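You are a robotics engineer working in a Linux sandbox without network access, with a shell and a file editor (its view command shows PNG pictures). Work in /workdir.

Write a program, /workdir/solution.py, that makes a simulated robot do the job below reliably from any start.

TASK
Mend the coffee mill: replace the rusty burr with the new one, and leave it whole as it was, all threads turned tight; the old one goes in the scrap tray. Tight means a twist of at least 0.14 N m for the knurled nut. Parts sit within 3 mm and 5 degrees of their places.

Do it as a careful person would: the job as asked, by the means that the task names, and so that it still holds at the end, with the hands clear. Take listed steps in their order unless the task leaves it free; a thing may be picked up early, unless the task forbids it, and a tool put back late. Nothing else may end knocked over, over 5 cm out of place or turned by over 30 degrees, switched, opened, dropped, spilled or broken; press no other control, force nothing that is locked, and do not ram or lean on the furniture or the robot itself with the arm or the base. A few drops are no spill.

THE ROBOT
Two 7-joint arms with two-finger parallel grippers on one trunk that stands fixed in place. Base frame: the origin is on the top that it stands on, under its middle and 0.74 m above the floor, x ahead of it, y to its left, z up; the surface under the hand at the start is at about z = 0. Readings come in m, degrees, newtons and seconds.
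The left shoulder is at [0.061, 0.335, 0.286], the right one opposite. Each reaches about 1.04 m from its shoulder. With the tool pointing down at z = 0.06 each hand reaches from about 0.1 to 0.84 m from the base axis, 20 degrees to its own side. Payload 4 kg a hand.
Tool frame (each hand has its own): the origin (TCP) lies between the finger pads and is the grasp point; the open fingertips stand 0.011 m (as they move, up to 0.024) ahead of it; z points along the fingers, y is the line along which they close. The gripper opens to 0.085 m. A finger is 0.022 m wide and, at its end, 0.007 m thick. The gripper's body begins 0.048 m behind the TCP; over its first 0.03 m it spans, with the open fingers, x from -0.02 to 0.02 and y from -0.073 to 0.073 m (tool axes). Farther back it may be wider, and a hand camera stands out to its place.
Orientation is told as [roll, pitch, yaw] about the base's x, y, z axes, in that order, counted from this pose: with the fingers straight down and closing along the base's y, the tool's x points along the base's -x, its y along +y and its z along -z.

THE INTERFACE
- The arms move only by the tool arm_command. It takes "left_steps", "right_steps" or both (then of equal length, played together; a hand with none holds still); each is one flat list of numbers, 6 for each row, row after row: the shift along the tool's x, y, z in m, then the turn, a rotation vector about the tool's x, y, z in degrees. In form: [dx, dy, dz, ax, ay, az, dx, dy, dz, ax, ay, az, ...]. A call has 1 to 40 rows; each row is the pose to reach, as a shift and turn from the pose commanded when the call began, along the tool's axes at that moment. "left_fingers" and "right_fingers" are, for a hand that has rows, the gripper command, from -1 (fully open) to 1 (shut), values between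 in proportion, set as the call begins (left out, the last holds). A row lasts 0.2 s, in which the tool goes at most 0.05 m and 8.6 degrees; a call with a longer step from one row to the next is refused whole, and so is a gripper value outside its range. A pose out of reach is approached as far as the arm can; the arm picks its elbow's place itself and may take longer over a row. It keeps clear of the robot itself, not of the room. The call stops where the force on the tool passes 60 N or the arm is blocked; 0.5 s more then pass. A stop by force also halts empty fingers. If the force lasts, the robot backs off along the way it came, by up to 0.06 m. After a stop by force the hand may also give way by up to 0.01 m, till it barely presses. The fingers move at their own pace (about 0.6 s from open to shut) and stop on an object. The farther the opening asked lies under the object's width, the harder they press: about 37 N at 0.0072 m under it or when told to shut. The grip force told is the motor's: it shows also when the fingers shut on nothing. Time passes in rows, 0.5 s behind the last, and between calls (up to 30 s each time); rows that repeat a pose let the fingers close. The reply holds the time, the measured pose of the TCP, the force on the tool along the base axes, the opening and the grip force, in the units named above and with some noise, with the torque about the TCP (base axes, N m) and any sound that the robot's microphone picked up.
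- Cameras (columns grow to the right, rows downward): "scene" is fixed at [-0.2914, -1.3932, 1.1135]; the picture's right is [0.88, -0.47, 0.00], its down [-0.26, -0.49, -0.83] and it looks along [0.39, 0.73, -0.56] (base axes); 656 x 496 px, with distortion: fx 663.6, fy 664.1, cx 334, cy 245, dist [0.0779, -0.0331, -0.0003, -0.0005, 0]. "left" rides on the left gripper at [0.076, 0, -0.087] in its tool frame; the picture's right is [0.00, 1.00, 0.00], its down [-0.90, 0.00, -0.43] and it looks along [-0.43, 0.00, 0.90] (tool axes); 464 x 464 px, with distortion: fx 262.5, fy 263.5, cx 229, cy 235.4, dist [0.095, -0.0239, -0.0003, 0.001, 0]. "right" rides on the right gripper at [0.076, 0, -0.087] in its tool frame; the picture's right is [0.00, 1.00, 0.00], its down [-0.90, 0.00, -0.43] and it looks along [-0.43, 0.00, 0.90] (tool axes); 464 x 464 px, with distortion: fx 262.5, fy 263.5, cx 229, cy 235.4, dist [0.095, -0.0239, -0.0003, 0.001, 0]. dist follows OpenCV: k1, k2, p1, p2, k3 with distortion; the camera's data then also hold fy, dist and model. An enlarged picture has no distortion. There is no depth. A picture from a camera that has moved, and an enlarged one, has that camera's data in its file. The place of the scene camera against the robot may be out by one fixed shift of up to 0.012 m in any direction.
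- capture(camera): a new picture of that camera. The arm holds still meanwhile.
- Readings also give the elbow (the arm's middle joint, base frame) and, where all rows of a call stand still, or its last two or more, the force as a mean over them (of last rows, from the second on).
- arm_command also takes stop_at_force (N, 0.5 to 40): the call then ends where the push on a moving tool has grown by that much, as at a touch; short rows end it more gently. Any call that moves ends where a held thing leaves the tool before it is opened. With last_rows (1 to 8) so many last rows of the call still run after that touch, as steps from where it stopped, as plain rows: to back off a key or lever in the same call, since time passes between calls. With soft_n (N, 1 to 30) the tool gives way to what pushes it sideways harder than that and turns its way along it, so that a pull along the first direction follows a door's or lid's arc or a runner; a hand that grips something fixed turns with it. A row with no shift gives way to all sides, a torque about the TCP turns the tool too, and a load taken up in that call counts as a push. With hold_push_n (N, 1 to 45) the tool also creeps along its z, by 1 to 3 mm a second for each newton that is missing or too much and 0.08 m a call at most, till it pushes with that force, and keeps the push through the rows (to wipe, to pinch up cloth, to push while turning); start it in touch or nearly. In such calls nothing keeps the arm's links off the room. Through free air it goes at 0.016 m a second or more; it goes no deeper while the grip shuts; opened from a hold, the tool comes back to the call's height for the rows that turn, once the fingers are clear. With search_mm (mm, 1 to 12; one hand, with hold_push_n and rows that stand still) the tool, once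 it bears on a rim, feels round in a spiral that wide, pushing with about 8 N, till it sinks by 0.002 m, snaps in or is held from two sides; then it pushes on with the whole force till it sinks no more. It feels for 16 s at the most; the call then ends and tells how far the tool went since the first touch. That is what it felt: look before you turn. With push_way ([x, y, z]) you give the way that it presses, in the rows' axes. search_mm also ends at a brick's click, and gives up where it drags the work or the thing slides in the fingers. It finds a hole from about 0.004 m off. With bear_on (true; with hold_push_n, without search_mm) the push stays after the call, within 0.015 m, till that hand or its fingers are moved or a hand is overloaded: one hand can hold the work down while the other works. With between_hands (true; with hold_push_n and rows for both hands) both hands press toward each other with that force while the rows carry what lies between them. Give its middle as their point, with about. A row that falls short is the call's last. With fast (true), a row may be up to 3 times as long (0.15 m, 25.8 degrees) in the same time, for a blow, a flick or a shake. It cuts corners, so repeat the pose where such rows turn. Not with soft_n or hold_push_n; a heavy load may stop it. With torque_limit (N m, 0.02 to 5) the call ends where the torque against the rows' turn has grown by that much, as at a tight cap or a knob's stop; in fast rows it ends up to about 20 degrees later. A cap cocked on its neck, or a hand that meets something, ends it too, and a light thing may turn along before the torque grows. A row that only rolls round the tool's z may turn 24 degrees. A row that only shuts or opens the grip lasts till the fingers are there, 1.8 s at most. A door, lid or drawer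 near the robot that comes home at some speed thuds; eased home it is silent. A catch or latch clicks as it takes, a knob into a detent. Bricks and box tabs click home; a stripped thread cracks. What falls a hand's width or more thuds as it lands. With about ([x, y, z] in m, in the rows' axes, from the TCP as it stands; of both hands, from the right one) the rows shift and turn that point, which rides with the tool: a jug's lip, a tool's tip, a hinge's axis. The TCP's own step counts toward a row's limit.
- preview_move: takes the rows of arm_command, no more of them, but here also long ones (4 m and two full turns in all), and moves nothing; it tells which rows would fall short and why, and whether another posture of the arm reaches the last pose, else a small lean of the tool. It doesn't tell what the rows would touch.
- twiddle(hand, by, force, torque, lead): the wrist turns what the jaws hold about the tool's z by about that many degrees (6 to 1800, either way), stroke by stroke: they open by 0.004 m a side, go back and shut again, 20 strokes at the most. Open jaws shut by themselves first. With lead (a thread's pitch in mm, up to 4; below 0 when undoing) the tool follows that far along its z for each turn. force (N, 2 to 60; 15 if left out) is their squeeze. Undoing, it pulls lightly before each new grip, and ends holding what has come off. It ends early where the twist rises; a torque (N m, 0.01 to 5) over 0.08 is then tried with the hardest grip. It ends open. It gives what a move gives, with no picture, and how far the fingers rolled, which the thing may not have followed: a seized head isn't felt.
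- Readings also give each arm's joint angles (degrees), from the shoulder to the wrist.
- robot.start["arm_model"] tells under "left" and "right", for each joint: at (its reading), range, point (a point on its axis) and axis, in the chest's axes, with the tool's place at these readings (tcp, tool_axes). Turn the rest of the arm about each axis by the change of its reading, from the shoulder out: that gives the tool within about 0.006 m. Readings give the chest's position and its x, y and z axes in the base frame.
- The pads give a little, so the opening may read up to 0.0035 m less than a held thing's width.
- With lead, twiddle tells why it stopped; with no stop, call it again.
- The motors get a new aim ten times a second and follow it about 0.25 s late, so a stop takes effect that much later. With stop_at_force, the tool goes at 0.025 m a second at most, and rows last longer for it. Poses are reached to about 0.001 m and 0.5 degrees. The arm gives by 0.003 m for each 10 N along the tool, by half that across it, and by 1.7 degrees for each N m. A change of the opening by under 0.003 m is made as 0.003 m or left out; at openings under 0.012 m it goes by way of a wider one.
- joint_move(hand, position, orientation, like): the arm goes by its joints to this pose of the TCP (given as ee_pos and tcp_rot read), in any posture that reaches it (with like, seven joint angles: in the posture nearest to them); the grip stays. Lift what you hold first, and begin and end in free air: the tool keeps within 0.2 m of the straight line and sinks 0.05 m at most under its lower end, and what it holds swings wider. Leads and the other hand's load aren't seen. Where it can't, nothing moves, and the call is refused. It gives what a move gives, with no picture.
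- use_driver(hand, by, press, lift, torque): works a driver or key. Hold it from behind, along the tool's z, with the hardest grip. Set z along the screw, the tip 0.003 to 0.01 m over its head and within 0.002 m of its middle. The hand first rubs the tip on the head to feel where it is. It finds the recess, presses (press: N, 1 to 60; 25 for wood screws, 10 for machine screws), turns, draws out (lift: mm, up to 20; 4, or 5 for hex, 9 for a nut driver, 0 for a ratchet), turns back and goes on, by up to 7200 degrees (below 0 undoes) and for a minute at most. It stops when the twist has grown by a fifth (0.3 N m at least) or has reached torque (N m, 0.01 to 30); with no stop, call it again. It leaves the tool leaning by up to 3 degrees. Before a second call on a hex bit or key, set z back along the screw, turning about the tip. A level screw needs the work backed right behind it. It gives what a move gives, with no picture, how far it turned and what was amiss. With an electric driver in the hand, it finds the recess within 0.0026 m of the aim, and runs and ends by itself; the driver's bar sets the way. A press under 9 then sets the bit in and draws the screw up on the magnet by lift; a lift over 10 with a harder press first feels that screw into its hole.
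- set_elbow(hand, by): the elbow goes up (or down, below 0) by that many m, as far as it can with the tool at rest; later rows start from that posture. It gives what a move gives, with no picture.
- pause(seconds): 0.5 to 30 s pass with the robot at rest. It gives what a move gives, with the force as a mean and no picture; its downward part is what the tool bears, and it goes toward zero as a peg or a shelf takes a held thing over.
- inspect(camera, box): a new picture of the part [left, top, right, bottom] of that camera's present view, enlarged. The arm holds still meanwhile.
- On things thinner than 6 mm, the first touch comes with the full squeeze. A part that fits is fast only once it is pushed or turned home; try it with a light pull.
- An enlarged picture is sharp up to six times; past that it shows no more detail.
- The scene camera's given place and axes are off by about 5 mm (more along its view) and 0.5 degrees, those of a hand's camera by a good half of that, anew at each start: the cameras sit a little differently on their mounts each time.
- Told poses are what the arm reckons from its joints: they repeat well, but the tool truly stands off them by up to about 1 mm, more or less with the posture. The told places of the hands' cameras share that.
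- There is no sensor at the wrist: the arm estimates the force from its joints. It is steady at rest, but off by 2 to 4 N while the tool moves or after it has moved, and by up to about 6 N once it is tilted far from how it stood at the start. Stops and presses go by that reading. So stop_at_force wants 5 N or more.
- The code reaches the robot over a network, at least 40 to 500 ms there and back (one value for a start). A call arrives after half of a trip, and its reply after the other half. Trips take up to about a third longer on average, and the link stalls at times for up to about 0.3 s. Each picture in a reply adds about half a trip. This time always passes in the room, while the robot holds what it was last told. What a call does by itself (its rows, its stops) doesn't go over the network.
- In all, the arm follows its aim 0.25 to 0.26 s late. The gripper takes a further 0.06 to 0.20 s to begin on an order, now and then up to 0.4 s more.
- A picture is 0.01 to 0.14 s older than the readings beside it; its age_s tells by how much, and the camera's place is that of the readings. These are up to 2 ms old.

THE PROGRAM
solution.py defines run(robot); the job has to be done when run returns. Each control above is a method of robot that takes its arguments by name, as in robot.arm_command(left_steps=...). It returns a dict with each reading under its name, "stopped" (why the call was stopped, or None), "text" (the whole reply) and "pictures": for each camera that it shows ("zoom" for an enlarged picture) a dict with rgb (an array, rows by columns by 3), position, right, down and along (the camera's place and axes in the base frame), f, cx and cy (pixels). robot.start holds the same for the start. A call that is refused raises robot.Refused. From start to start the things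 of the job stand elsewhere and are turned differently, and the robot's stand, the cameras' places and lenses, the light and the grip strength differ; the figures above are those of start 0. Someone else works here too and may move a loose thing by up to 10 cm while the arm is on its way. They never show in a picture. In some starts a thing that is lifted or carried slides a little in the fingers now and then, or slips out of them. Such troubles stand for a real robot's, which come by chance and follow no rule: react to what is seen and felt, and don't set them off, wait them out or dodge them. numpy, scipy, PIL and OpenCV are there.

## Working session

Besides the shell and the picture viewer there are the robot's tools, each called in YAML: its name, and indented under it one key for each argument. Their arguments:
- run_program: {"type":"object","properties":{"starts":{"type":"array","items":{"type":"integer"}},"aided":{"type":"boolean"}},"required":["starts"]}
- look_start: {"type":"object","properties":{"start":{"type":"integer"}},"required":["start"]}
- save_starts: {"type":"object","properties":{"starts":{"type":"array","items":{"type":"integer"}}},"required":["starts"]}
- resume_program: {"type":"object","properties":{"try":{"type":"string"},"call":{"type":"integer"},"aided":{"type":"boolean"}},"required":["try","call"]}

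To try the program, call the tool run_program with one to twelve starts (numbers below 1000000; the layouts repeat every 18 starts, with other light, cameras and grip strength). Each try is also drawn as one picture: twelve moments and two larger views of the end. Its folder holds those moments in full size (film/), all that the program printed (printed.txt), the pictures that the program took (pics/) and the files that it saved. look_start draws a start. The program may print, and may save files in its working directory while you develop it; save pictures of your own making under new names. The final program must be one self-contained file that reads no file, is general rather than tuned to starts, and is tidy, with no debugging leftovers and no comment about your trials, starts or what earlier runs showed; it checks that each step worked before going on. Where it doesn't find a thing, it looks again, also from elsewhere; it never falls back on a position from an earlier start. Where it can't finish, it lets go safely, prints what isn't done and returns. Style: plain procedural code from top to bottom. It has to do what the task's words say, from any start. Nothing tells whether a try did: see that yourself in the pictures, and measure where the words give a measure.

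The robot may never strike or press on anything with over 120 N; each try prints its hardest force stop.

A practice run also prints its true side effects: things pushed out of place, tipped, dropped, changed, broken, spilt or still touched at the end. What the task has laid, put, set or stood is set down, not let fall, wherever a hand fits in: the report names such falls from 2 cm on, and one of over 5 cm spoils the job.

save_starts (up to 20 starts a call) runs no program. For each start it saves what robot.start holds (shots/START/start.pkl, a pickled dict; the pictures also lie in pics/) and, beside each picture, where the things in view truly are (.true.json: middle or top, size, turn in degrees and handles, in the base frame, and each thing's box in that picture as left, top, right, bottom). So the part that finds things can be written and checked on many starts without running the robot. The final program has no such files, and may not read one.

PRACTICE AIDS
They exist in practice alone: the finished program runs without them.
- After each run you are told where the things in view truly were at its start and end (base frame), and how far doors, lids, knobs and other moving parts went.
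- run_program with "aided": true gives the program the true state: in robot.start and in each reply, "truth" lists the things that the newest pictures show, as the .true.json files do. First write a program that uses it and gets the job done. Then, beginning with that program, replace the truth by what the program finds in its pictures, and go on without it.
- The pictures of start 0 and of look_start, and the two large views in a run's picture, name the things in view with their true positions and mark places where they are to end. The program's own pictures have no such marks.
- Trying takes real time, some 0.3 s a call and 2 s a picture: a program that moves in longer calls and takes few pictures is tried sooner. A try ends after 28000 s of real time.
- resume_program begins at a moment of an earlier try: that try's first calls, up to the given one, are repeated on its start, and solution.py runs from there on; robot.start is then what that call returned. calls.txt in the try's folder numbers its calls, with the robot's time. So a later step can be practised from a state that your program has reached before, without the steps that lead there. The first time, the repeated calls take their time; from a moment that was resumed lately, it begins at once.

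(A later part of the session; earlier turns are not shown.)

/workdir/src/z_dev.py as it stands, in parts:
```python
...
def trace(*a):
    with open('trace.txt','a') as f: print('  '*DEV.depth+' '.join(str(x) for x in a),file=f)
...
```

View /workdir/my/a.png

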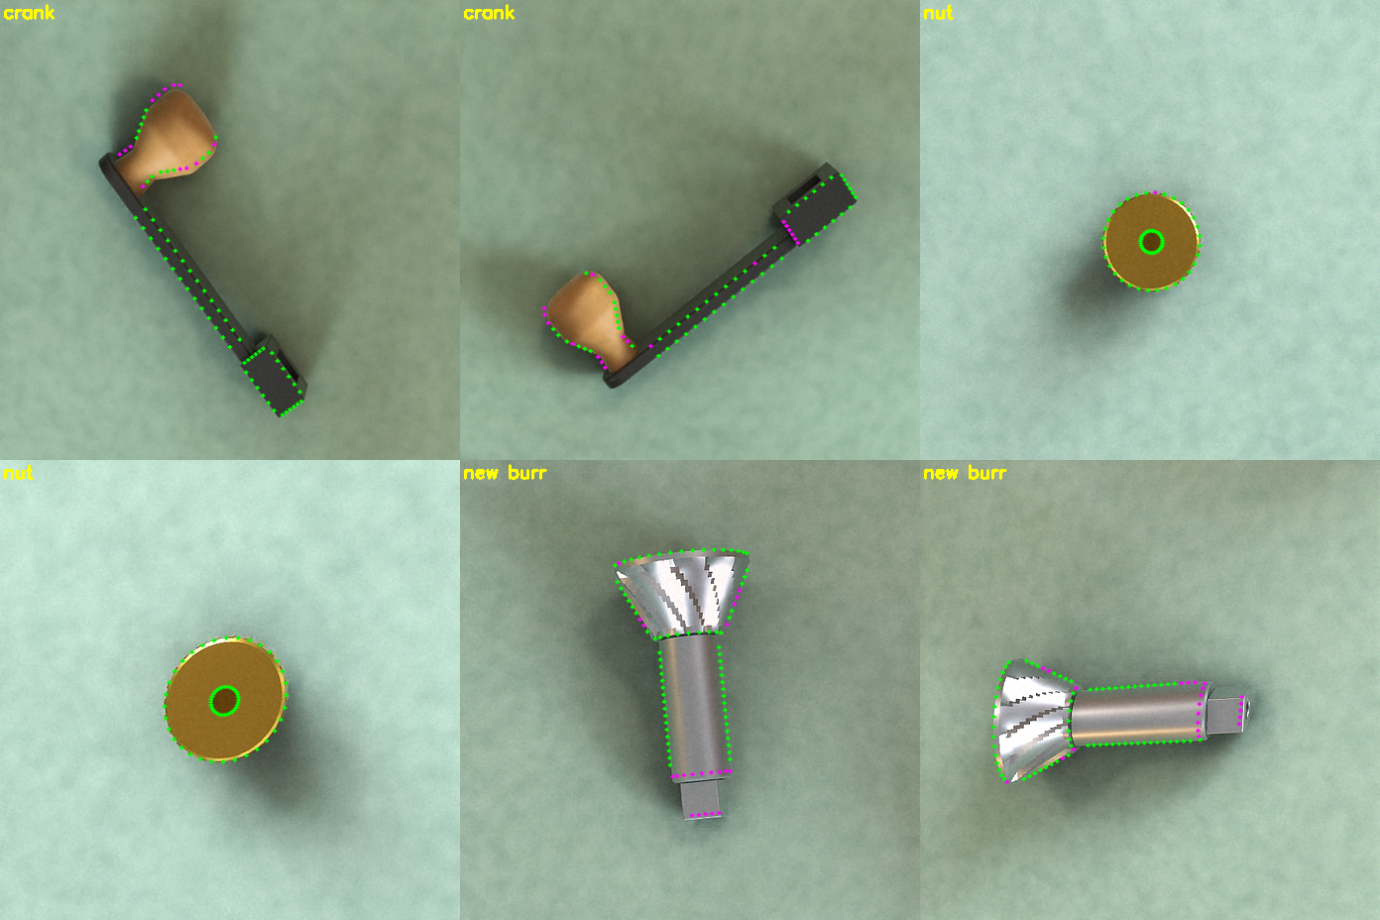

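run_program:
  starts: [12,2]
  aided: true

```text
start 12: the program ran to its end; ended at 743 s after 465 calls; force stops 0; side effects: none; picture: runs/025_start12/film.png
truly, at the start (base frame, m): coffee mill middle [0.503, -0.3, 0.103], turned 94.0 degrees; grounds drawer middle [0.521, -0.299, 0.044], turned 94.0 degrees; new burr middle [0.173, -0.227, 0.041], turned 99.0 degrees; copper hopper middle [0.503, -0.3, 0.144], turned 94.0 degrees; mill crank middle [0.501, -0.257, 0.201], turned 94.0 degrees; knurled nut middle [0.503, -0.3, 0.205], turned 94.0 degrees; rusty burr middle [0.503, -0.3, 0.154], turned 94.0 degrees; handmill scrap top [0.028, 0.156, 0.004], turned 125.0 degrees; leaflet middle [0.361, 0.021, 0.133], turned 42.0 degrees
truly, at the end (base frame, m): coffee mill middle [0.504, -0.3, 0.103], turned 94.0 degrees; grounds drawer middle [0.522, -0.299, 0.044], turned 94.0 degrees; new burr middle [0.504, -0.3, 0.154], turned 91.0 degrees; copper hopper middle [0.504, -0.301, 0.144], turned -169.0 degrees; mill crank middle [0.505, -0.256, 0.201], turned 89.0 degrees; knurled nut middle [0.504, -0.3, 0.205], turned -40.0 degrees; rusty burr middle [0.03, 0.155, 0.045], turned 93.0 degrees; handmill scrap top [0.028, 0.156, 0.004], turned 125.0 degrees
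The hopper has slipped away; looking for it.
  from P(505.9,-299.1,168.2 y94.5 t0.2) mill P(505.0,-299.7,0.0 y3.4 t0.0) t 305.9 since grip 1.6 call 159
  search hopper upright P(504.8,-300.5,112.8 y-0.0 t0.0)  | true 504,-300 z[0.113, 0.176] y97.0 t0
The mill is mended; its nut took a twist of 0.33 N m.

start 2: the program ran to its end; ended at 624 s after 355 calls; force stops 0; side effects: none; picture: runs/025_start2/film.png
truly, at the start (base frame, m): coffee mill middle [0.145, 0.098, 0.103], turned -79.0 degrees; grounds drawer middle [0.127, 0.095, 0.044], turned -79.0 degrees; new burr middle [0.312, 0.032, 0.041], turned 2.0 degrees; copper hopper middle [0.145, 0.098, 0.144], turned -79.0 degrees; mill crank middle [0.154, 0.055, 0.201], turned -79.0 degrees; knurled nut middle [0.145, 0.098, 0.205], turned -79.0 degrees; rusty burr middle [0.145, 0.098, 0.154], turned -79.0 degrees; leaflet middle [0.491, -0.152, 0.133], turned -96.0 degrees; stoneware weight middle [0.345, 0.353, 0.013], turned -90.0 degrees; screw lid middle [0.255, 0.425, 0.022], turned -90.0 degrees; press grid middle [0.36, 0.44, 0.016], turned -90.0 degrees
truly, at the end (base frame, m): coffee mill middle [0.145, 0.098, 0.103], turned -79.0 degrees; grounds drawer middle [0.127, 0.095, 0.044], turned -79.0 degrees; new burr middle [0.145, 0.098, 0.154], turned 10.0 degrees; copper hopper middle [0.145, 0.097, 0.144], turned -78.0 degrees; mill crank middle [0.152, 0.055, 0.201], turned -81.0 degrees; knurled nut middle [0.145, 0.098, 0.205], turned 112.0 degrees; rusty burr middle [0.792, -0.03, 0.019], turned 101.0 degrees
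The rusty burr has slipped away; looking for it.
  from P(728.8,80.3,86.4 y-103.5 t0.7) mill P(145.5,98.2,0.0 y11.7 t0.0) t 300.6 since grip 9.2 call 163
  search rusty burr 0 P(686.1,50.6,0.0 y93.0 t0.0)  | true 684,53 z[-0.023, 0.052] y174.0 t99
The mill is mended; its nut took a twist of 0.24 N m.
```

View /workdir/runs/025_start2/film.png

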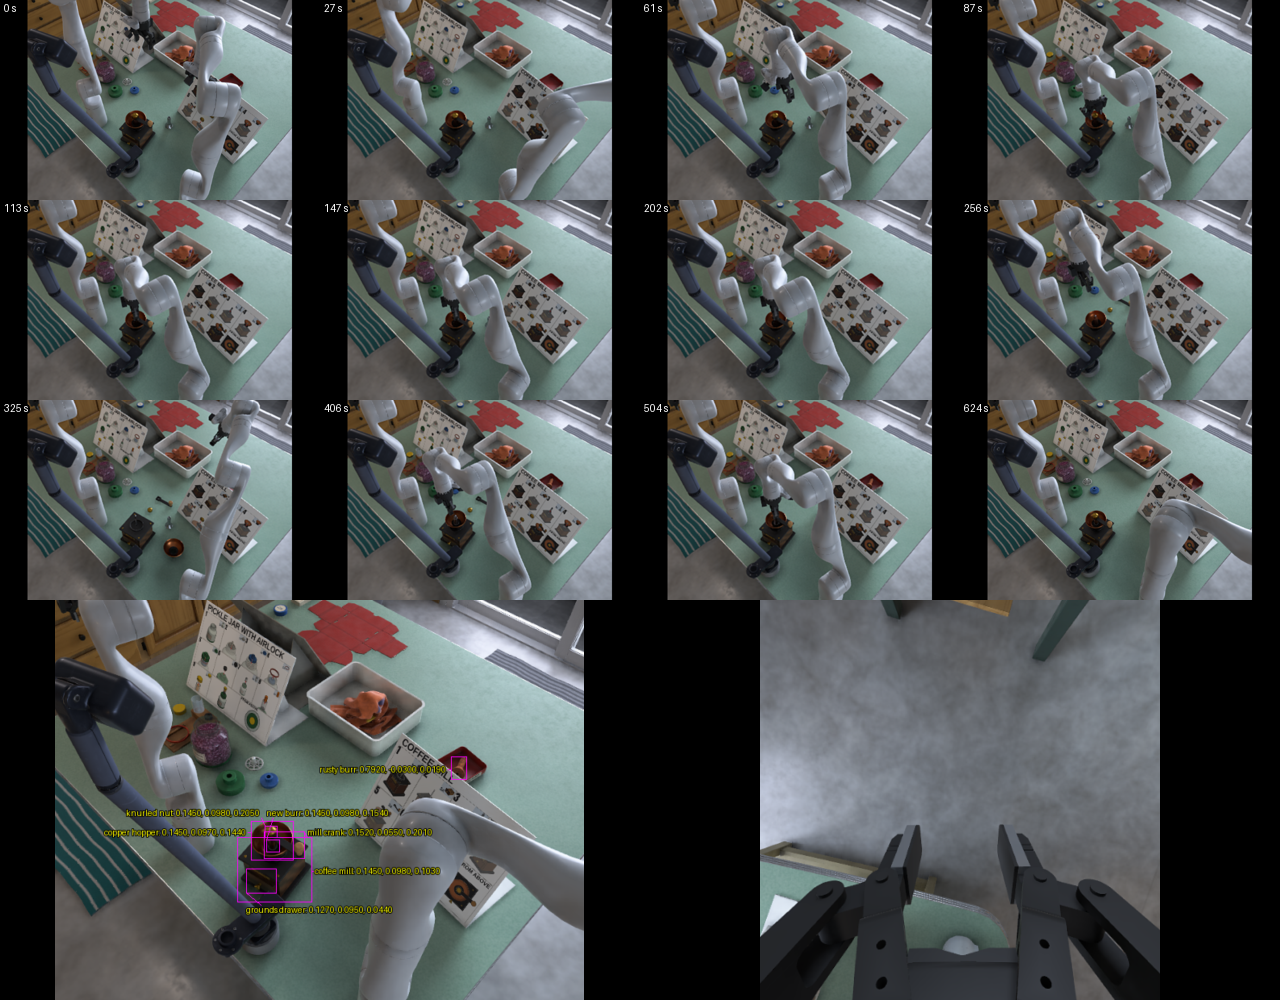

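```bash
cd /workdir && grep -v '#[0-9]' runs/025_start12/trace.txt | grep -v 'stroke\|best_of' | cut -c1-210 | sed -n '1,400p' | awk 'NR>20' | grep -v travel | head -150
```

```text
    fit [P(502.8,-300.8,-0.0 y3.7 t0.0) 0.6913] [ 0.  -0.   3.7] [-1.1 -4.3 -4.3 -0.1 -0.1 -0. ]
  . calibrate [left] -> True   | true 503,-300 z[0.0, 0.206] y94.0 t0
  . closer_look [left new burr P(190.0,-230.0,0.0 y0.0 t0.0)] -> [P(188.9,-231.7,0.0 y13.4 t0.0) 0.2878]   | true 173,-227 z[0.0, 0.082] y99.0 t0
  . closer_look [left new burr P(172.0,-226.0,0.0 y31.3 t0.0)] -> [P(171.7,-226.8,0.0 y9.8 t0.0) 0.9216]   | true 173,-227 z[0.0, 0.082] y99.0 t0
< identify  -> True  t=98.9 l T(180.2,-185.3,339.6 y103 l0.3) F[-0.1, 1.6, 0.4] o0.0853 g0.0 el0.65 
> identify [tray [0.05, 0.155, 0.0]]
  . closer_look [right tray P(50.0,155.0,0.0 y0.0 t0.0)] -> [P(39.4,153.0,0.0 y34.5 t0.0) 0.4069]   | true 28,156 zNone y125.0 tNone
  . closer_look [right tray P(30.0,155.0,0.0 y124.6 t0.0)] -> [P(28.8,154.9,0.0 y-55.5 t0.0) 0.7857]   | true 28,156 zNone y125.0 tNone
< identify  -> True  t=116.3 r T(95.6,156.3,340.9 y1 l0.1) F[0.3, 0.1, -0.6] o0.0853 g0.0 el0.67 
STATE 57 ('take_off', ('nut',))
> undo_nut []
  > grasp [nut]
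    . closer_look [right mill P(502.8,-300.8,0.0 y3.7 t0.0)] -> [P(504.8,-300.5,0.0 y3.4 t0.0) 0.8061]   | true 503,-300 z[0.0, 0.206] y94.0 t0
    . closer_look [right nut P(504.8,-300.5,196.0 y94.2 t0.0)] -> [P(504.8,-300.6,196.0 y94.2 t0.0) 0.9615]   | true 503,-300 z[0.196, 0.214] y94.0 t0
    . closer_look [right mill P(504.8,-300.5,0.0 y3.4 t0.0)] -> [P(504.9,-300.6,0.0 y3.4 t0.0) 0.7829]   | true 503,-300 z[0.0, 0.206] y94.0 t0
    . closer_look [right nut P(504.8,-300.6,196.0 y94.2 t0.0)] -> [P(504.9,-300.6,196.0 y94.2 t0.0) 0.8491]   | true 503,-300 z[0.196, 0.214] y94.0 t0
    . lower [T(504.9,-300.6,222.0 y-176 l0.0)] -> -0.0007  t=130.7 r T(505.2,-300.8,221.3 y-176 l0.2) F[0.1, 0.2, 0.4] o0.0459 g0.1 el0.67 
  < grasp  -> None  t=132.3 r T(504.9,-300.2,222.0 y-176 l0.3) F[-0.3, 0.6, -0.2] o0.0279 g36.8 el0.67 
  . height_of [nut P(504.3,-300.7,208.6 y-155.4 t0.3)] -> 0.2077   | true 504,-300 z[0.208, 0.226] y-13.0 t0
< undo_nut  -> None  t=255.3 r T(504.3,-300.6,234.6 y-65 l0.3) F[-1.0, -0.5, -0.8] o0.0276 g36.9 el0.66 
  fit [P(-0.8,0.4,-1.8 y-0.0 t0.4) 0.8594] [ 0.4 -0.1 -0. ] 
. check_hold [] -> None   | true 504,-300 z[0.208, 0.226] y-13.0 t0
> park []
  . carry [P(510.0,-120.0,40.0 y-160.0 t0.0)] -> None  t=259.6 r T(508.5,-120.4,65.5 y-70 l0.4) F[-0.6, 0.3, -1.3] o0.0276 g36.5 el0.58 
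    fit [P(-0.4,0.2,-1.7 y-0.0 t0.4) 0.8111] [ 0.4 -0.2 -0. ] 
  . check_hold [] -> None   | true 508,-120 z[0.039, 0.057] y-17.0 t1
  . lower [T(510.0,-120.0,25.0 y-70 l0.0)] -> 0.0012  t=262.3 r T(510.0,-120.1,26.2 y-70 l0.4) F[0.0, -1.2, 1.8] o0.0276 g36.8 el0.56 
  . release [0.0000] -> None  t=264.6 r T(509.9,-120.4,101.3 y-70 l0.2) F[0.9, -0.1, -1.2] o0.0456 g0.0 el0.59 
  . closer_look [right nut P(510.1,-120.0,0.0 y-160.2 t0.0)] -> [P(510.0,-119.4,0.0 y-160.2 t0.0) 0.8470]   | true 510,-120 z[0.0, 0.018] y-18.0 t0
< park  -> None  t=264.6 r T(509.9,-120.4,101.3 y-70 l0.2) F[0.9, -0.1, -1.2] o0.0456 g0.0 el0.59 
STATE 124 ('take_off', ('crank',))
> grasp [crank]
  . closer_look [right mill P(504.9,-300.6,0.0 y3.4 t0.0)] -> [P(504.2,-299.9,0.0 y3.5 t0.0) 0.6346]   | true 504,-300 z[0.0, 0.206] y94.0 t0
  . closer_look [right crank P(504.2,-299.9,183.0 y94.3 t0.0)] -> [P(505.0,-300.2,183.0 y93.5 t0.0) 0.8147]   | true 501,-256 z[0.176, 0.223] y94.0 t4
  . closer_look [right mill P(504.2,-299.9,0.0 y3.5 t0.0)] -> [P(504.1,-300.0,0.0 y3.4 t0.0) 0.6045]   | true 504,-300 z[0.0, 0.206] y94.0 t0
  . closer_look [right crank P(504.9,-300.3,183.0 y93.5 t0.0)] -> [P(504.8,-300.4,183.0 y93.4 t0.0) 0.8885]   | true 501,-256 z[0.176, 0.223] y94.0 t4
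  . lower [T(504.8,-300.4,209.0 y-87 l0.0)] -> -0.0004  t=276.5 r T(504.5,-300.6,208.6 y-87 l0.1) F[-1.4, 0.3, -1.0] o0.0415 g0.1 el0.67 
< grasp  -> None  t=277.5 r T(504.5,-300.6,208.5 y-87 l0.1) F[-1.5, 0.2, -0.9] o0.0239 g36.7 el0.67 
  fit [P(0.5,-0.6,0.7 y0.1 t0.5) 0.7414] [0.2 0.5 0.1] 
. check_hold [] -> None   | true 502,-256 z[0.176, 0.223] y94.0 t4
> park []
  . carry [P(322.5,-462.3,40.0 y80.0 t0.0)] -> None  t=283.2 r T(322.1,-462.6,65.9 y-100 l0.4) F[-0.7, 0.3, -2.6] o0.0239 g37.1 el0.67 
    fit [P(0.6,-0.4,0.5 y0.1 t2.1) 0.8311] [0.1 2.1 0.1] 
  . check_hold [] -> None   | true 329,-419 z[0.033, 0.08] y80.0 t5
  . lower [T(322.5,-462.3,25.0 y-100 l0.0)] -> 0.0020  t=285.8 r T(322.3,-462.3,27.0 y-100 l0.5) F[-0.4, -1.1, 2.6] o0.0239 g36.9 el0.64 
  . release [0.0000] -> None  t=288.2 r T(321.9,-462.1,100.6 y-100 l0.2) F[-0.8, 0.4, -0.7] o0.0425 g0.1 el0.68 
  . closer_look [right crank P(322.3,-462.1,0.0 y80.1 t0.0)] -> [P(323.4,-462.1,0.0 y79.9 t0.0) 0.8936]   | true 330,-419 z[0.0, 0.038] y80.0 t0
< park  -> None  t=288.2 r T(321.9,-462.1,100.6 y-100 l0.2) F[-0.8, 0.4, -0.7] o0.0425 g0.1 el0.68 
STATE 145 ('take_off', ('hopper',))
> grasp [hopper]
  . closer_look [right mill P(504.1,-300.0,0.0 y3.4 t0.0)] -> [P(504.8,-300.1,0.0 y3.4 t0.0) 0.6485]   | true 504,-300 z[0.0, 0.206] y94.0 t0
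  . closer_look [right hopper P(504.8,-300.1,113.0 y94.2 t0.0)] -> [P(505.4,-300.2,113.0 y94.2 t0.0) 0.9512]   | true 504,-300 z[0.113, 0.176] y94.0 t0
  . closer_look [right mill P(504.8,-300.1,0.0 y3.4 t0.0)] -> [P(505.0,-299.7,0.0 y3.4 t0.0) 0.7412]   | true 504,-300 z[0.0, 0.206] y94.0 t0
  . closer_look [right hopper P(505.6,-299.8,113.0 y94.2 t0.0)] -> [P(505.4,-299.9,113.0 y94.2 t0.0) 0.7678]   | true 504,-300 z[0.113, 0.176] y94.0 t0
  . lower [T(493.0,-250.7,185.5 y-166 l11.5)] -> 0.0006  t=303.1 r T(493.0,-250.2,186.1 y-166 l11.4) F[-1.3, -1.5, -0.7] o0.0236 g0.1 el0.67 
< grasp  -> None  t=304.3 r T(493.1,-250.0,186.0 y-166 l11.2) F[-1.9, -0.7, -0.8] o0.0043 g34.0 el0.67 
  fit [P(-0.2,-0.7,-0.4 y-0.0 t1.1) 0.4254] [-1.1  0.4  0. ] 
. check_hold [] -> None   | true 505,-299 z[0.112, 0.179] y96.0 t2
SLIP hopper P(505.9,-299.1,168.2 y94.5 t0.2)  t=305.9 r T(493.1,-250.3,240.9 y-166 l11.3) F[-0.4, -0.5, -0.3] o0.0 g29.5 el0.68 stopped in row 6 (right hand): the held thing left the tool; the commanded pose is
STATE 159 recover
> is_on_spindle [hopper]
< is_on_spindle  -> True  t=317.8 r T(501.7,-254.5,340.2 y94 l0.1) F[-1.1, -0.6, -0.6] o0.0853 g0.0 el0.68 
> grasp [hopper]
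  . closer_look [right mill P(505.0,-299.7,0.0 y3.4 t0.0)] -> [P(504.9,-300.2,0.0 y3.5 t0.0) 0.7231]   | true 504,-300 z[0.0, 0.206] y94.0 t0
  . closer_look [right hopper P(504.7,-300.9,112.8 y0.1 t0.0)] -> [P(505.2,-299.9,112.8 y0.1 t0.0) 0.9078]   | true 504,-300 z[0.113, 0.176] y97.0 t0
  . closer_look [right mill P(504.9,-300.2,0.0 y3.5 t0.0)] -> [P(504.9,-299.6,0.0 y3.4 t0.0) 0.6913]   | true 504,-300 z[0.0, 0.206] y94.0 t0
  . closer_look [right hopper P(505.2,-299.3,112.8 y0.0 t0.0)] -> [P(505.1,-299.5,112.8 y0.0 t0.0) 0.9324]   | true 504,-300 z[0.113, 0.176] y97.0 t0
  . lower [T(487.7,-251.9,185.3 y-160 l11.5)] -> 0.0005  t=331.0 r T(487.9,-252.2,185.8 y-160 l11.5) F[0.4, 0.0, -0.4] o0.0229 g0.1 el0.67 
< grasp  -> None  t=332.0 r T(487.6,-251.9,185.5 y-160 l11.4) F[0.2, 0.2, -0.5] o0.004 g33.4 el0.67 
  fit [P(0.4,-0.3,-0.3 y-0.0 t1.2) 0.6251] [-1.2  0.1  0. ] 
. check_hold [] -> None   | true 504,-299 z[0.112, 0.178] y99.0 t1
> park []
  . carry [P(330.0,-280.0,40.0 y-20.0 t0.0)] -> None  t=337.3 r T(330.5,-230.1,111.9 y180 l11.6) F[-1.5, -0.5, -1.0] o0.004 g33.0 el0.68 
    fit [P(0.8,0.1,-0.1 y-0.0 t1.1) 0.6380] [-1.1  0.   0. ] 
  . check_hold [] -> None   | true 330,-281 z[0.039, 0.105] y79.0 t2
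  . lower [T(330.0,-229.3,71.5 y180 l11.5)] -> 0.0009  t=340.1 r T(330.8,-228.8,72.4 y180 l11.5) F[-0.6, 0.1, 0.4] o0.004 g34.0 el0.66 
  . release [0.0000] -> None  t=342.5 r T(329.9,-214.3,145.3 y-180 l11.5) F[-0.1, -1.9, -0.5] o0.0229 g0.1 el0.69 
  . closer_look [right hopper P(330.8,-279.5,0.0 y-20.1 t0.0)] -> [P(331.3,-280.1,0.0 y-20.1 t0.0) 0.7407]   | true 330,-280 z[0.0, 0.063] y78.0 t0
< park  -> None  t=342.5 r T(329.9,-214.3,145.3 y-180 l11.5) F[-0.1, -1.9, -0.5] o0.0229 g0.1 el0.69 
STATE 190 ('scrap_rusty_burr', ())
> grasp [rusty burr [arr arr]]
  . closer_look [right mill P(504.9,-299.6,0.0 y3.4 t0.0)] -> [P(504.9,-300.9,0.0 y3.4 t0.0) 0.9355]   | true 504,-300 z[0.0, 0.206] y94.0 t0
  . closer_look [right rusty burr P(504.9,-300.9,113.0 y94.2 t0.0)] -> [P(504.4,-300.9,113.0 y89.5 t0.0) 0.6915]   | true 504,-300 z[0.113, 0.195] y94.0 t0
  . closer_look [right mill P(504.9,-300.9,0.0 y3.4 t0.0)] -> [P(505.8,-300.4,0.0 y3.4 t0.0) 0.7976]   | true 504,-300 z[0.0, 0.206] y94.0 t0
  . closer_look [right rusty burr P(505.4,-300.3,113.0 y89.4 t0.0)] -> [P(504.3,-300.4,113.0 y93.6 t0.0) 0.5835]   | true 504,-300 z[0.113, 0.195] y94.0 t0
  . lower [T(504.3,-300.4,178.0 y-166 l20.0)] -> -0.0005  t=354.0 r T(503.9,-300.4,177.5 y-166 l20.2) F[0.6, -0.8, 0.1] o0.0369 g0.0 el0.61 
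< grasp  -> None  t=355.1 r T(503.9,-300.9,177.6 y-166 l20.2) F[-0.5, 0.1, 0.9] o0.0189 g36.5 el0.61 
  fit [P(-0.7,-1.1,1.2 y0.0 t1.4) 0.4449] [-1.2  0.7  0. ] 
. check_hold [] -> None   | true 504,-301 z[0.113, 0.195] y94.0 t0
. carry [P(28.8,154.9,44.0 y94.5 t0.0)] -> None  t=365.7 r T(28.1,155.1,108.3 y-165 l20.0) F[0.2, -0.2, -1.6] o0.0189 g37.2 el0.59 
. closer_look [right tray P(28.8,154.9,0.0 y-55.5 t0.0)] -> [P(30.6,155.1,0.0 y-55.6 t0.0) 0.5714]   | true 28,156 zNone y125.0 tNone
  fit [P(-0.6,-2.0,0.9 y-0.1 t0.5) 0.7308] [-0.5  0.3 -0.1] 
. check_hold [] -> None   | true 29,155 z[0.044, 0.126] y94.0 t0
. lower [T(30.6,155.1,68.0 y-166 l20.0)] -> 0.0007  t=368.8 r T(30.6,155.0,68.7 y-165 l20.0) F[-0.1, 0.4, -2.0] o0.0189 g36.8 el0.57 
. release [0.0040] -> None  t=371.3 r T(55.6,161.6,139.3 y-166 l20.0) F[-0.3, -0.8, -0.4] o0.0372 g0.0 el0.60 
. closer_look [right rusty burr P(30.6,154.9,4.0 y94.5 t0.0)] -> [P(30.8,155.0,4.0 y91.9 t0.0) 0.7178]   | true 30,155 z[0.004, 0.086] y93.0 t0
STATE 212 ('put_back', ('new burr',))
> grasp [new burr [arr arr]]
  . closer_look [left new burr P(171.7,-226.8,0.0 y9.8 t0.0)] -> [P(171.9,-227.0,0.0 y9.3 t0.0) 0.9052]   | true 173,-227 z[0.0, 0.082] y99.0 t0
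  . closer_look [left new burr P(171.9,-227.0,0.0 y9.3 t0.0)] -> [P(172.4,-227.5,0.0 y9.8 t0.0) 0.7976]   | true 173,-227 z[0.0, 0.082] y99.0 t0
  . lower [T(172.4,-227.5,65.0 y110 l32.0)] -> -0.0008  t=396.6 l T(172.7,-227.2,64.2 y110 l32.1) F[1.0, 2.0, -1.0] o0.0363 g0.1 el0.61 
< grasp  -> None  t=398.1 l T(172.9,-227.0,64.6 y110 l32.1) F[1.6, 3.1, -0.6] o0.0177 g36.9 el0.61 
  fit [P(0.6,1.5,0.1 y-0.4 t1.3) 0.4894] [-0.2 -1.2 -0.4] 
. check_hold [] -> None   | true 172,-225 z[0.0, 0.082] y88.0 t0
> put_on [90 0.1130]
  . carry [P(505.8,-300.4,251.0 y4.2 t0.0)] -> None  t=403.3 l T(505.7,-302.7,315.7 y104 l32.0) F[-0.7, 0.7, -1.5] o0.0177 g36.6 el0.56 
  . closer_look [left mill P(505.8,-300.4,0.0 y3.4 t0.0)] -> [P(503.5,-301.6,0.0 y3.8 t0.0) 0.4407]   | true 504,-300 z[0.0, 0.206] y94.0 t0
  . closer_look [left mill P(503.8,-300.4,0.0 y4.2 t0.0)] -> [P(503.3,-301.6,0.0 y3.8 t0.0) 0.4607]   | true 504,-300 z[0.0, 0.206] y94.0 t0
    fit [P(1.2,1.8,0.2 y-0.1 t1.4) 0.5107] [-0.2 -1.4 -0.1] 
  . check_hold [] -> None   | true 505,-300 z[0.252, 0.334] y81.0 t0
  . lower [T(503.3,-301.6,263.0 y105 l32.0)] -> -0.0009  t=406.8 l T(503.4,-302.0,262.1 y105 l32.0) F[0.4, 1.4, -1.0] o0.0177 g37.2 el0.56 
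    stop: stopped in row 9 (left hand): the force on the tool changed by as much as was asked; the commanded pose now lies on the row's line, as far along as th
    stop: stopped in row 3 (left hand): the force on the tool changed by as much as was asked; the commanded pose now lies on the row's line, as far along as th
  . lower [T(503.3,-301.6,177.0 y105 l32.0)] -> 0.0586  t=410.6 l T(503.4,-301.9,235.6 y105 l32.1) F[1.8, -0.3, 0.2] o0.0177 g37.0 el0.55 
  . carry [P(503.3,-301.6,251.0 y4.6 t0.0)] -> None  t=413.5 l T(503.2,-301.8,315.8 y105 l32.0) F[1.3, -0.4, -1.8] o0.0177 g36.5 el0.56 
  . closer_look [left mill P(503.3,-301.6,0.0 y3.8 t0.0)] -> [P(503.1,-301.5,0.0 y3.8 t0.0) 0.5030]   | true 504,-300 z[0.0, 0.206] y94.0 t0
    fit [P(1.2,1.2,0.2 y-0.4 t1.4) 0.5227] [-0.4 -1.4 -0.4] 
  . check_hold [] -> None   | true 503,-299 z[0.251, 0.334] y82.0 t0
  . lower [T(503.1,-301.5,263.0 y105 l32.0)] -> 0.0003  t=416.5 l T(503.4,-301.5,263.3 y105 l32.0) F[1.4, 0.6, -0.5] o0.0177 g36.7 el0.56 
  . lower [T(503.1,-301.5,177.0 y105 l32.0)] -> 0.0011  t=420.6 l T(503.6,-302.2,178.1 y104 l32.2) F[2.8, -2.6, 1.2] o0.0177 g36.4 el0.54 
    fit [P(0.7,1.6,0.4 y-0.3 t1.3) 0.4023] [-0.1 -1.3 -0.3] 
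  . check_hold [] -> None   | true 503,-300 z[0.113, 0.196] y82.0 t0
< put_on  -> None  t=420.6 l T(503.6,-302.2,178.1 y104 l32.2) F[2.8, -2.6, 1.2] o0.0177 g36.4 el0.54 
. release [0.1130] -> None  t=423.7 l T(493.4,-262.7,240.9 y104 l32.0) F[-0.1, -0.3, 0.5] o0.0369 g0.1 el0.58 
. closer_look [left mill P(503.1,-301.5,0.0 y3.8 t0.0)] -> [P(503.1,-300.8,0.0 y3.8 t0.0) 0.7822]   | true 504,-300 z[0.0, 0.206] y94.0 t0
. closer_look [left new burr P(503.8,-301.7,113.0 y4.3 t0.0)] -> [P(502.9,-300.7,113.0 y-7.9 t0.0) 0.8085]   | true 503,-300 z[0.113, 0.195] y82.0 t0
STATE 246 ('put_back', ('hopper',))
> grasp [hopper [[[0.503, -0.301, 0.113]] arr]]
  . closer_look [right hopper P(331.3,-280.1,0.0 y-20.1 t0.0)] -> [P(331.3,-280.5,0.0 y-20.1 t0.0) 0.9159]   | true 330,-280 z[0.0, 0.063] y78.0 t0
  . closer_look [right hopper P(331.3,-280.5,0.0 y-20.1 t0.0)] -> [P(331.2,-280.0,0.0 y-20.1 t0.0) 0.7564]   | true 330,-280 z[0.0, 0.063] y78.0 t0
  . lower [T(331.3,-229.3,72.5 y180 l11.5)] -> 0.0003  t=443.0 r T(330.6,-229.5,72.8 y-180 l11.3) F[-0.8, -0.2, 0.8] o0.0232 g0.0 el0.66 
< grasp  -> None  t=444.2 r T(330.8,-229.3,72.9 y-180 l11.2) F[-0.5, 0.2, 0.4] o0.004 g33.5 el0.66 
  fit [P(1.6,0.1,-0.5 y0.0 t1.2) 0.6584] [-1.  -0.6  0. ] 
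. check_hold [] -> None   | true 331,-280 z[0.0, 0.064] y80.0 t1
> put_on [360 0.1130]
  . carry [P(503.1,-300.8,251.0 y94.6 t0.0)] -> None  t=450.2 r T(456.7,-321.1,323.5 y-66 l11.2) F[-0.7, -0.4, -3.3] o0.0031 g32.7 el0.70 
  . closer_look [right mill P(503.1,-300.8,0.0 y3.8 t0.0)] -> [P(503.4,-300.5,0.0 y3.4 t0.0) 0.6137]   | true 504,-300 z[0.0, 0.206] y94.0 t0
    fit [P(0.4,1.3,-3.4 y-0.0 t1.9) 0.3925] [ 1.4 -1.3  0. ] 
  . check_hold [] -> None   | true 503,-300 z[0.246, 0.31] y-169.0 t1
    stop: stopped in row 25 (right hand): the force on the tool changed by as much as was asked; the commanded pose now lies on the row's line, as far along as 
    stop: stopped in row 2 (right hand): the force on the tool changed by as much as was asked; the commanded pose now lies on the row's line, as far along as t
  . lower [T(456.6,-320.1,189.1 y-66 l12.5)] -> 0.0049  t=458.7 r T(455.9,-320.9,194.0 y-65 l12.6) F[-3.2, -0.7, -0.7] o0.0031 g32.7 el0.70 
    stop: stopped in row 3 (right hand): it sank and bears again, or is held from two sides; the commanded pose is now the measured one
  . feel_in [] -> None  t=461.6 r T(450.5,-321.4,188.0 y-65 l14.7) F[-0.7, -0.5, -1.5] o0.0031 g32.4 el0.70 
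  . lower [T(450.5,-321.4,187.1 y-66 l12.5)] -> 0.0013  t=462.4 r T(451.5,-321.6,188.4 y-66 l13.4) F[0.5, 2.2, 0.0] o0.0031 g32.8 el0.70 
    fit [P(0.7,-3.2,0.6 y-0.0 t3.5) 0.5516] [-3.5  0.3 -0. ] 
  . check_hold [] -> None   | true 501,-301 z[0.11, 0.183] y-169.0 t5
< put_on  -> None  t=462.4 r T(451.5,-321.6,188.4 y-66 l13.4) F[0.5, 2.2, 0.0] o0.0031 g32.8 el0.70 
. release [0.1130] -> None  t=465.2 r T(434.8,-326.2,260.1 y-66 l12.6) F[-1.5, -0.6, -0.8] o0.0229 g0.1 el0.70 
. closer_look [right mill P(503.4,-300.5,0.0 y3.4 t0.0)] -> [P(503.0,-300.8,0.0 y3.4 t0.0) 0.5667]   | true 504,-300 z[0.0, 0.206] y94.0 t0
```

```bash
cd /workdir && cat > tr.sh <<'E'
#!/bin/bash
# tr.sh run [from-pattern] [n]
grep -v '#[0-9]' runs/$1/trace.txt | grep -v 'best_of\|\. travel\|closer_look \[[a-z]* mill.* 0\.[5-9][0-9]*\]' | sed -e 's/ el0\.[0-9]* *//; s/ t0\.0)/)/g; s/\(left\|right\) //; s/stopped in row/row/; s/; the commanded.*//' | awk -v p="${2:-.}" 'f||$0~p{f=1;print}' | cut -c1-170 | head -${3:-60}
E
chmod +x tr.sh; ./tr.sh 025_start12 "put_back.*crank" 70 | grep -v 'fit \['
```

```text
STATE 272 ('put_back', ('crank',))
> grasp [crank [[[0.503, -0.301, 0.183]] arr]]
  . closer_look [crank P(323.4,-462.1,0.0 y79.9)] -> [P(323.8,-462.8,0.0 y79.6) 0.9845]   | true 330,-419 z[0.0, 0.038] y80.0 t0
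  . closer_look [crank P(323.8,-462.8,0.0 y79.6)] -> [P(323.5,-463.1,0.0 y79.5) 0.9453]   | true 330,-419 z[0.0, 0.038] y80.0 t0
  . lower [T(323.5,-463.1,26.0 y80 l0.0)] -> 0.0000  t=484.4 r T(324.0,-463.6,26.0 y80 l0.2) F[-0.6, -0.1, -0.2] o0.0418 g0.1
< grasp  -> None  t=485.9 r T(324.3,-463.8,26.1 y80 l0.3) F[-0.2, -1.4, 0.1] o0.0239 g37.4
. check_hold [] -> None   | true 332,-419 z[0.0, 0.038] y80.0 t0
> put_on [360 0.1830]
  . carry [P(503.0,-300.8,251.0 y94.2)] -> None  t=491.4 r T(502.8,-301.4,276.6 y94 l0.2) F[-2.8, -0.1, -2.1] o0.0239 g36.5
  . closer_look [new burr P(504.5,-301.4,113.0 y-8.2)] -> [P(504.8,-300.5,113.0 y-9.4) 0.6738]   | true 504,-300 z[0.113, 0.195] y81.0 t0
  . check_hold [] -> None   | true 499,-256 z[0.251, 0.29] y95.0 t0
    stop: row 7 (hand): the force on the tool changed by as much as was asked
    stop: row 2 (hand): the force on the tool changed by as much as was asked
  . lower [T(504.7,-301.5,211.5 y81 l0.0)] -> 0.0070  t=496.4 r T(504.4,-301.7,218.5 y81 l0.1) F[-1.2, 0.7, -0.8] o0.0239 g36.7
    stop: row 3 (hand): it sank and bears again, or is held from two sides
  . feel_in [] -> None  t=499.4 r T(503.5,-301.6,208.9 y81 l0.3) F[0.2, -1.0, 0.3] o0.0239 g36.7
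  . lower [T(503.5,-301.6,208.0 y81 l0.0)] -> 0.0009  t=500.1 r T(503.6,-301.8,208.9 y81 l0.1) F[0.0, -1.0, 2.7] o0.0239 g36.5
  . check_hold [] -> None   | true 511,-257 z[0.183, 0.222] y81.0 t0
< put_on  -> None  t=500.1 r T(503.6,-301.8,208.9 y81 l0.1) F[0.0, -1.0, 2.7] o0.0239 g36.5
. release [0.1830] -> None  t=503.8 r T(503.5,-302.0,283.2 y94 l0.1) F[-1.8, -0.1, -1.6] o0.0425 g0.1
. closer_look [crank P(504.0,-302.0,183.0 y94.4)] -> [P(504.5,-300.4,183.0 y91.2) 0.6965]   | true 502,-256 z[0.177, 0.223] y91.0 t4
STATE 299 ('put_back', ('nut',))
> grasp [nut [arr arr]]
  . closer_look [nut P(510.0,-119.4,0.0 y-160.2)] -> [P(510.4,-119.7,0.0 y-160.2) 0.8735]   | true 510,-120 z[0.0, 0.018] y-18.0 t0
  . closer_look [nut P(510.4,-119.7,0.0 y-160.2)] -> [P(510.9,-119.5,0.0 y-160.2) 0.7923]   | true 510,-120 z[0.0, 0.018] y-18.0 t0
  . lower [T(510.9,-119.5,26.0 y-140 l0.0)] -> -0.0005  t=518.1 r T(510.8,-119.5,25.5 y-140 l0.3) F[-0.6, -0.1, -0.3] o0.0456 g0.0
< grasp  -> None  t=519.7 r T(510.9,-119.8,25.1 y-140 l0.3) F[-0.7, -0.4, -0.4] o0.0279 g36.4
. check_hold [] -> None   | true 510,-120 z[0.0, 0.018] y-18.0 t0
> put_on [0 0.2022]
  . carry [P(504.8,-301.4,251.0 y-165.7)] -> None  t=524.2 r T(503.6,-302.2,275.9 y-146 l0.3) F[-0.5, -0.2, -1.8] o0.0279 g35.9
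  . check_hold [] -> None   | true 503,-302 z[0.251, 0.269] y-24.0 t0
  . lower [T(504.9,-300.4,228.2 y-146 l0.0)] -> -0.0015  t=527.1 r T(504.3,-299.9,226.7 y-146 l0.4) F[-0.9, 0.6, -3.9] o0.0279 g36.5
  . lower [T(504.9,-300.4,227.2 y-146 l0.0)] -> 0.0018  t=527.8 r T(505.1,-300.3,229.0 y-146 l0.1) F[-4.0, 1.5, -0.9] o0.0279 g36.8
  . check_hold [] -> None   | true 504,-301 z[0.204, 0.222] y-24.0 t1
< put_on  -> None  t=527.8 r T(505.1,-300.3,229.0 y-146 l0.1) F[-4.0, 1.5, -0.9] o0.0279 g36.8
> do_up_nut []
  . stroke [-220 0.2022] -> None  t=539.0 r T(504.1,-299.7,226.2 y75 l0.3) F[-4.2, 1.7, 4.4] o0.0273 g37.1
  . stroke [-220 0.2016] -> None  t=552.4 r T(504.1,-299.3,227.3 y75 l0.3) F[-5.5, 2.2, 5.2] o0.0276 g37.1
  . stroke [-220 0.2010] -> None  t=566.1 r T(504.1,-299.6,226.2 y75 l0.2) F[-4.8, 1.1, 4.5] o0.0279 g36.8
    stop: row 3 (hand): the torque grew by the amount asked
  . stroke [-220 0.2004] -> row 3 (hand): the torque grew by the amount asked
  . stroke [-220 0.1998] -> None  t=582.6 r T(503.8,-299.8,225.2 y74 l0.2) F[-3.2, 0.5, -1.0] o0.0276 g37.0
    stop: row 5 (hand): the torque grew by the amount asked
  . stroke [-220 0.1991] -> row 5 (hand): the torque grew by the amount asked
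  . stroke [-220 0.1985] -> None  t=599.7 r T(504.0,-299.8,223.5 y75 l0.2) F[-3.4, 0.9, -1.0] o0.0273 g37.0
  . stroke [-220 0.1979] -> None  t=611.1 r T(503.9,-299.3,223.4 y74 l0.3) F[-1.8, 1.3, -0.1] o0.0279 g37.0
    stop: row 4 (hand): the torque grew by the amount asked
  . stroke [-220 0.1973] -> row 4 (hand): the torque grew by the amount asked
  . mean_twist [] -> 0.0450  t=638.8 r T(504.2,-300.6,222.3 y155 l0.1) F[-1.9, -1.0, -0.9] o0.0273 g36.4
    stop: row 13 (hand): the torque grew by the amount asked
  . stroke [-220 0.1967] -> row 13 (hand): the torque grew by the amount asked
  . mean_twist [] -> 0.0675  t=668.2 r T(504.3,-300.7,221.6 y154 l0.3) F[-0.2, -0.2, -0.4] o0.0267 g37.1
  . stroke [-220 0.1961] -> None  t=679.4 r T(504.0,-299.2,221.8 y74 l0.2) F[-3.8, 0.3, -0.6] o0.0279 g37.0
  . mean_twist [] -> 0.0815  t=700.9 r T(505.3,-301.0,222.1 y154 l0.0) F[-0.5, -3.5, 0.2] o0.0276 g36.8
  . stroke [-220 0.1960] -> None  t=710.9 r T(503.9,-300.3,221.2 y74 l0.3) F[-3.8, -0.8, -1.1] o0.0273 g36.6
  . mean_twist [] -> 0.3335  t=732.1 r T(505.1,-300.8,221.7 y155 l0.2) F[-0.1, 0.2, -0.2] o0.0273 g36.8
< do_up_nut  -> 0.3335  t=734.4 r T(505.1,-300.2,297.0 y154 l0.2) F[-0.6, -0.2, -0.8] o0.0465 g0.1
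STATE 460 ('check_mill', ())
STATE 463 ('stand_back', ())
cpu 19.351585692
```

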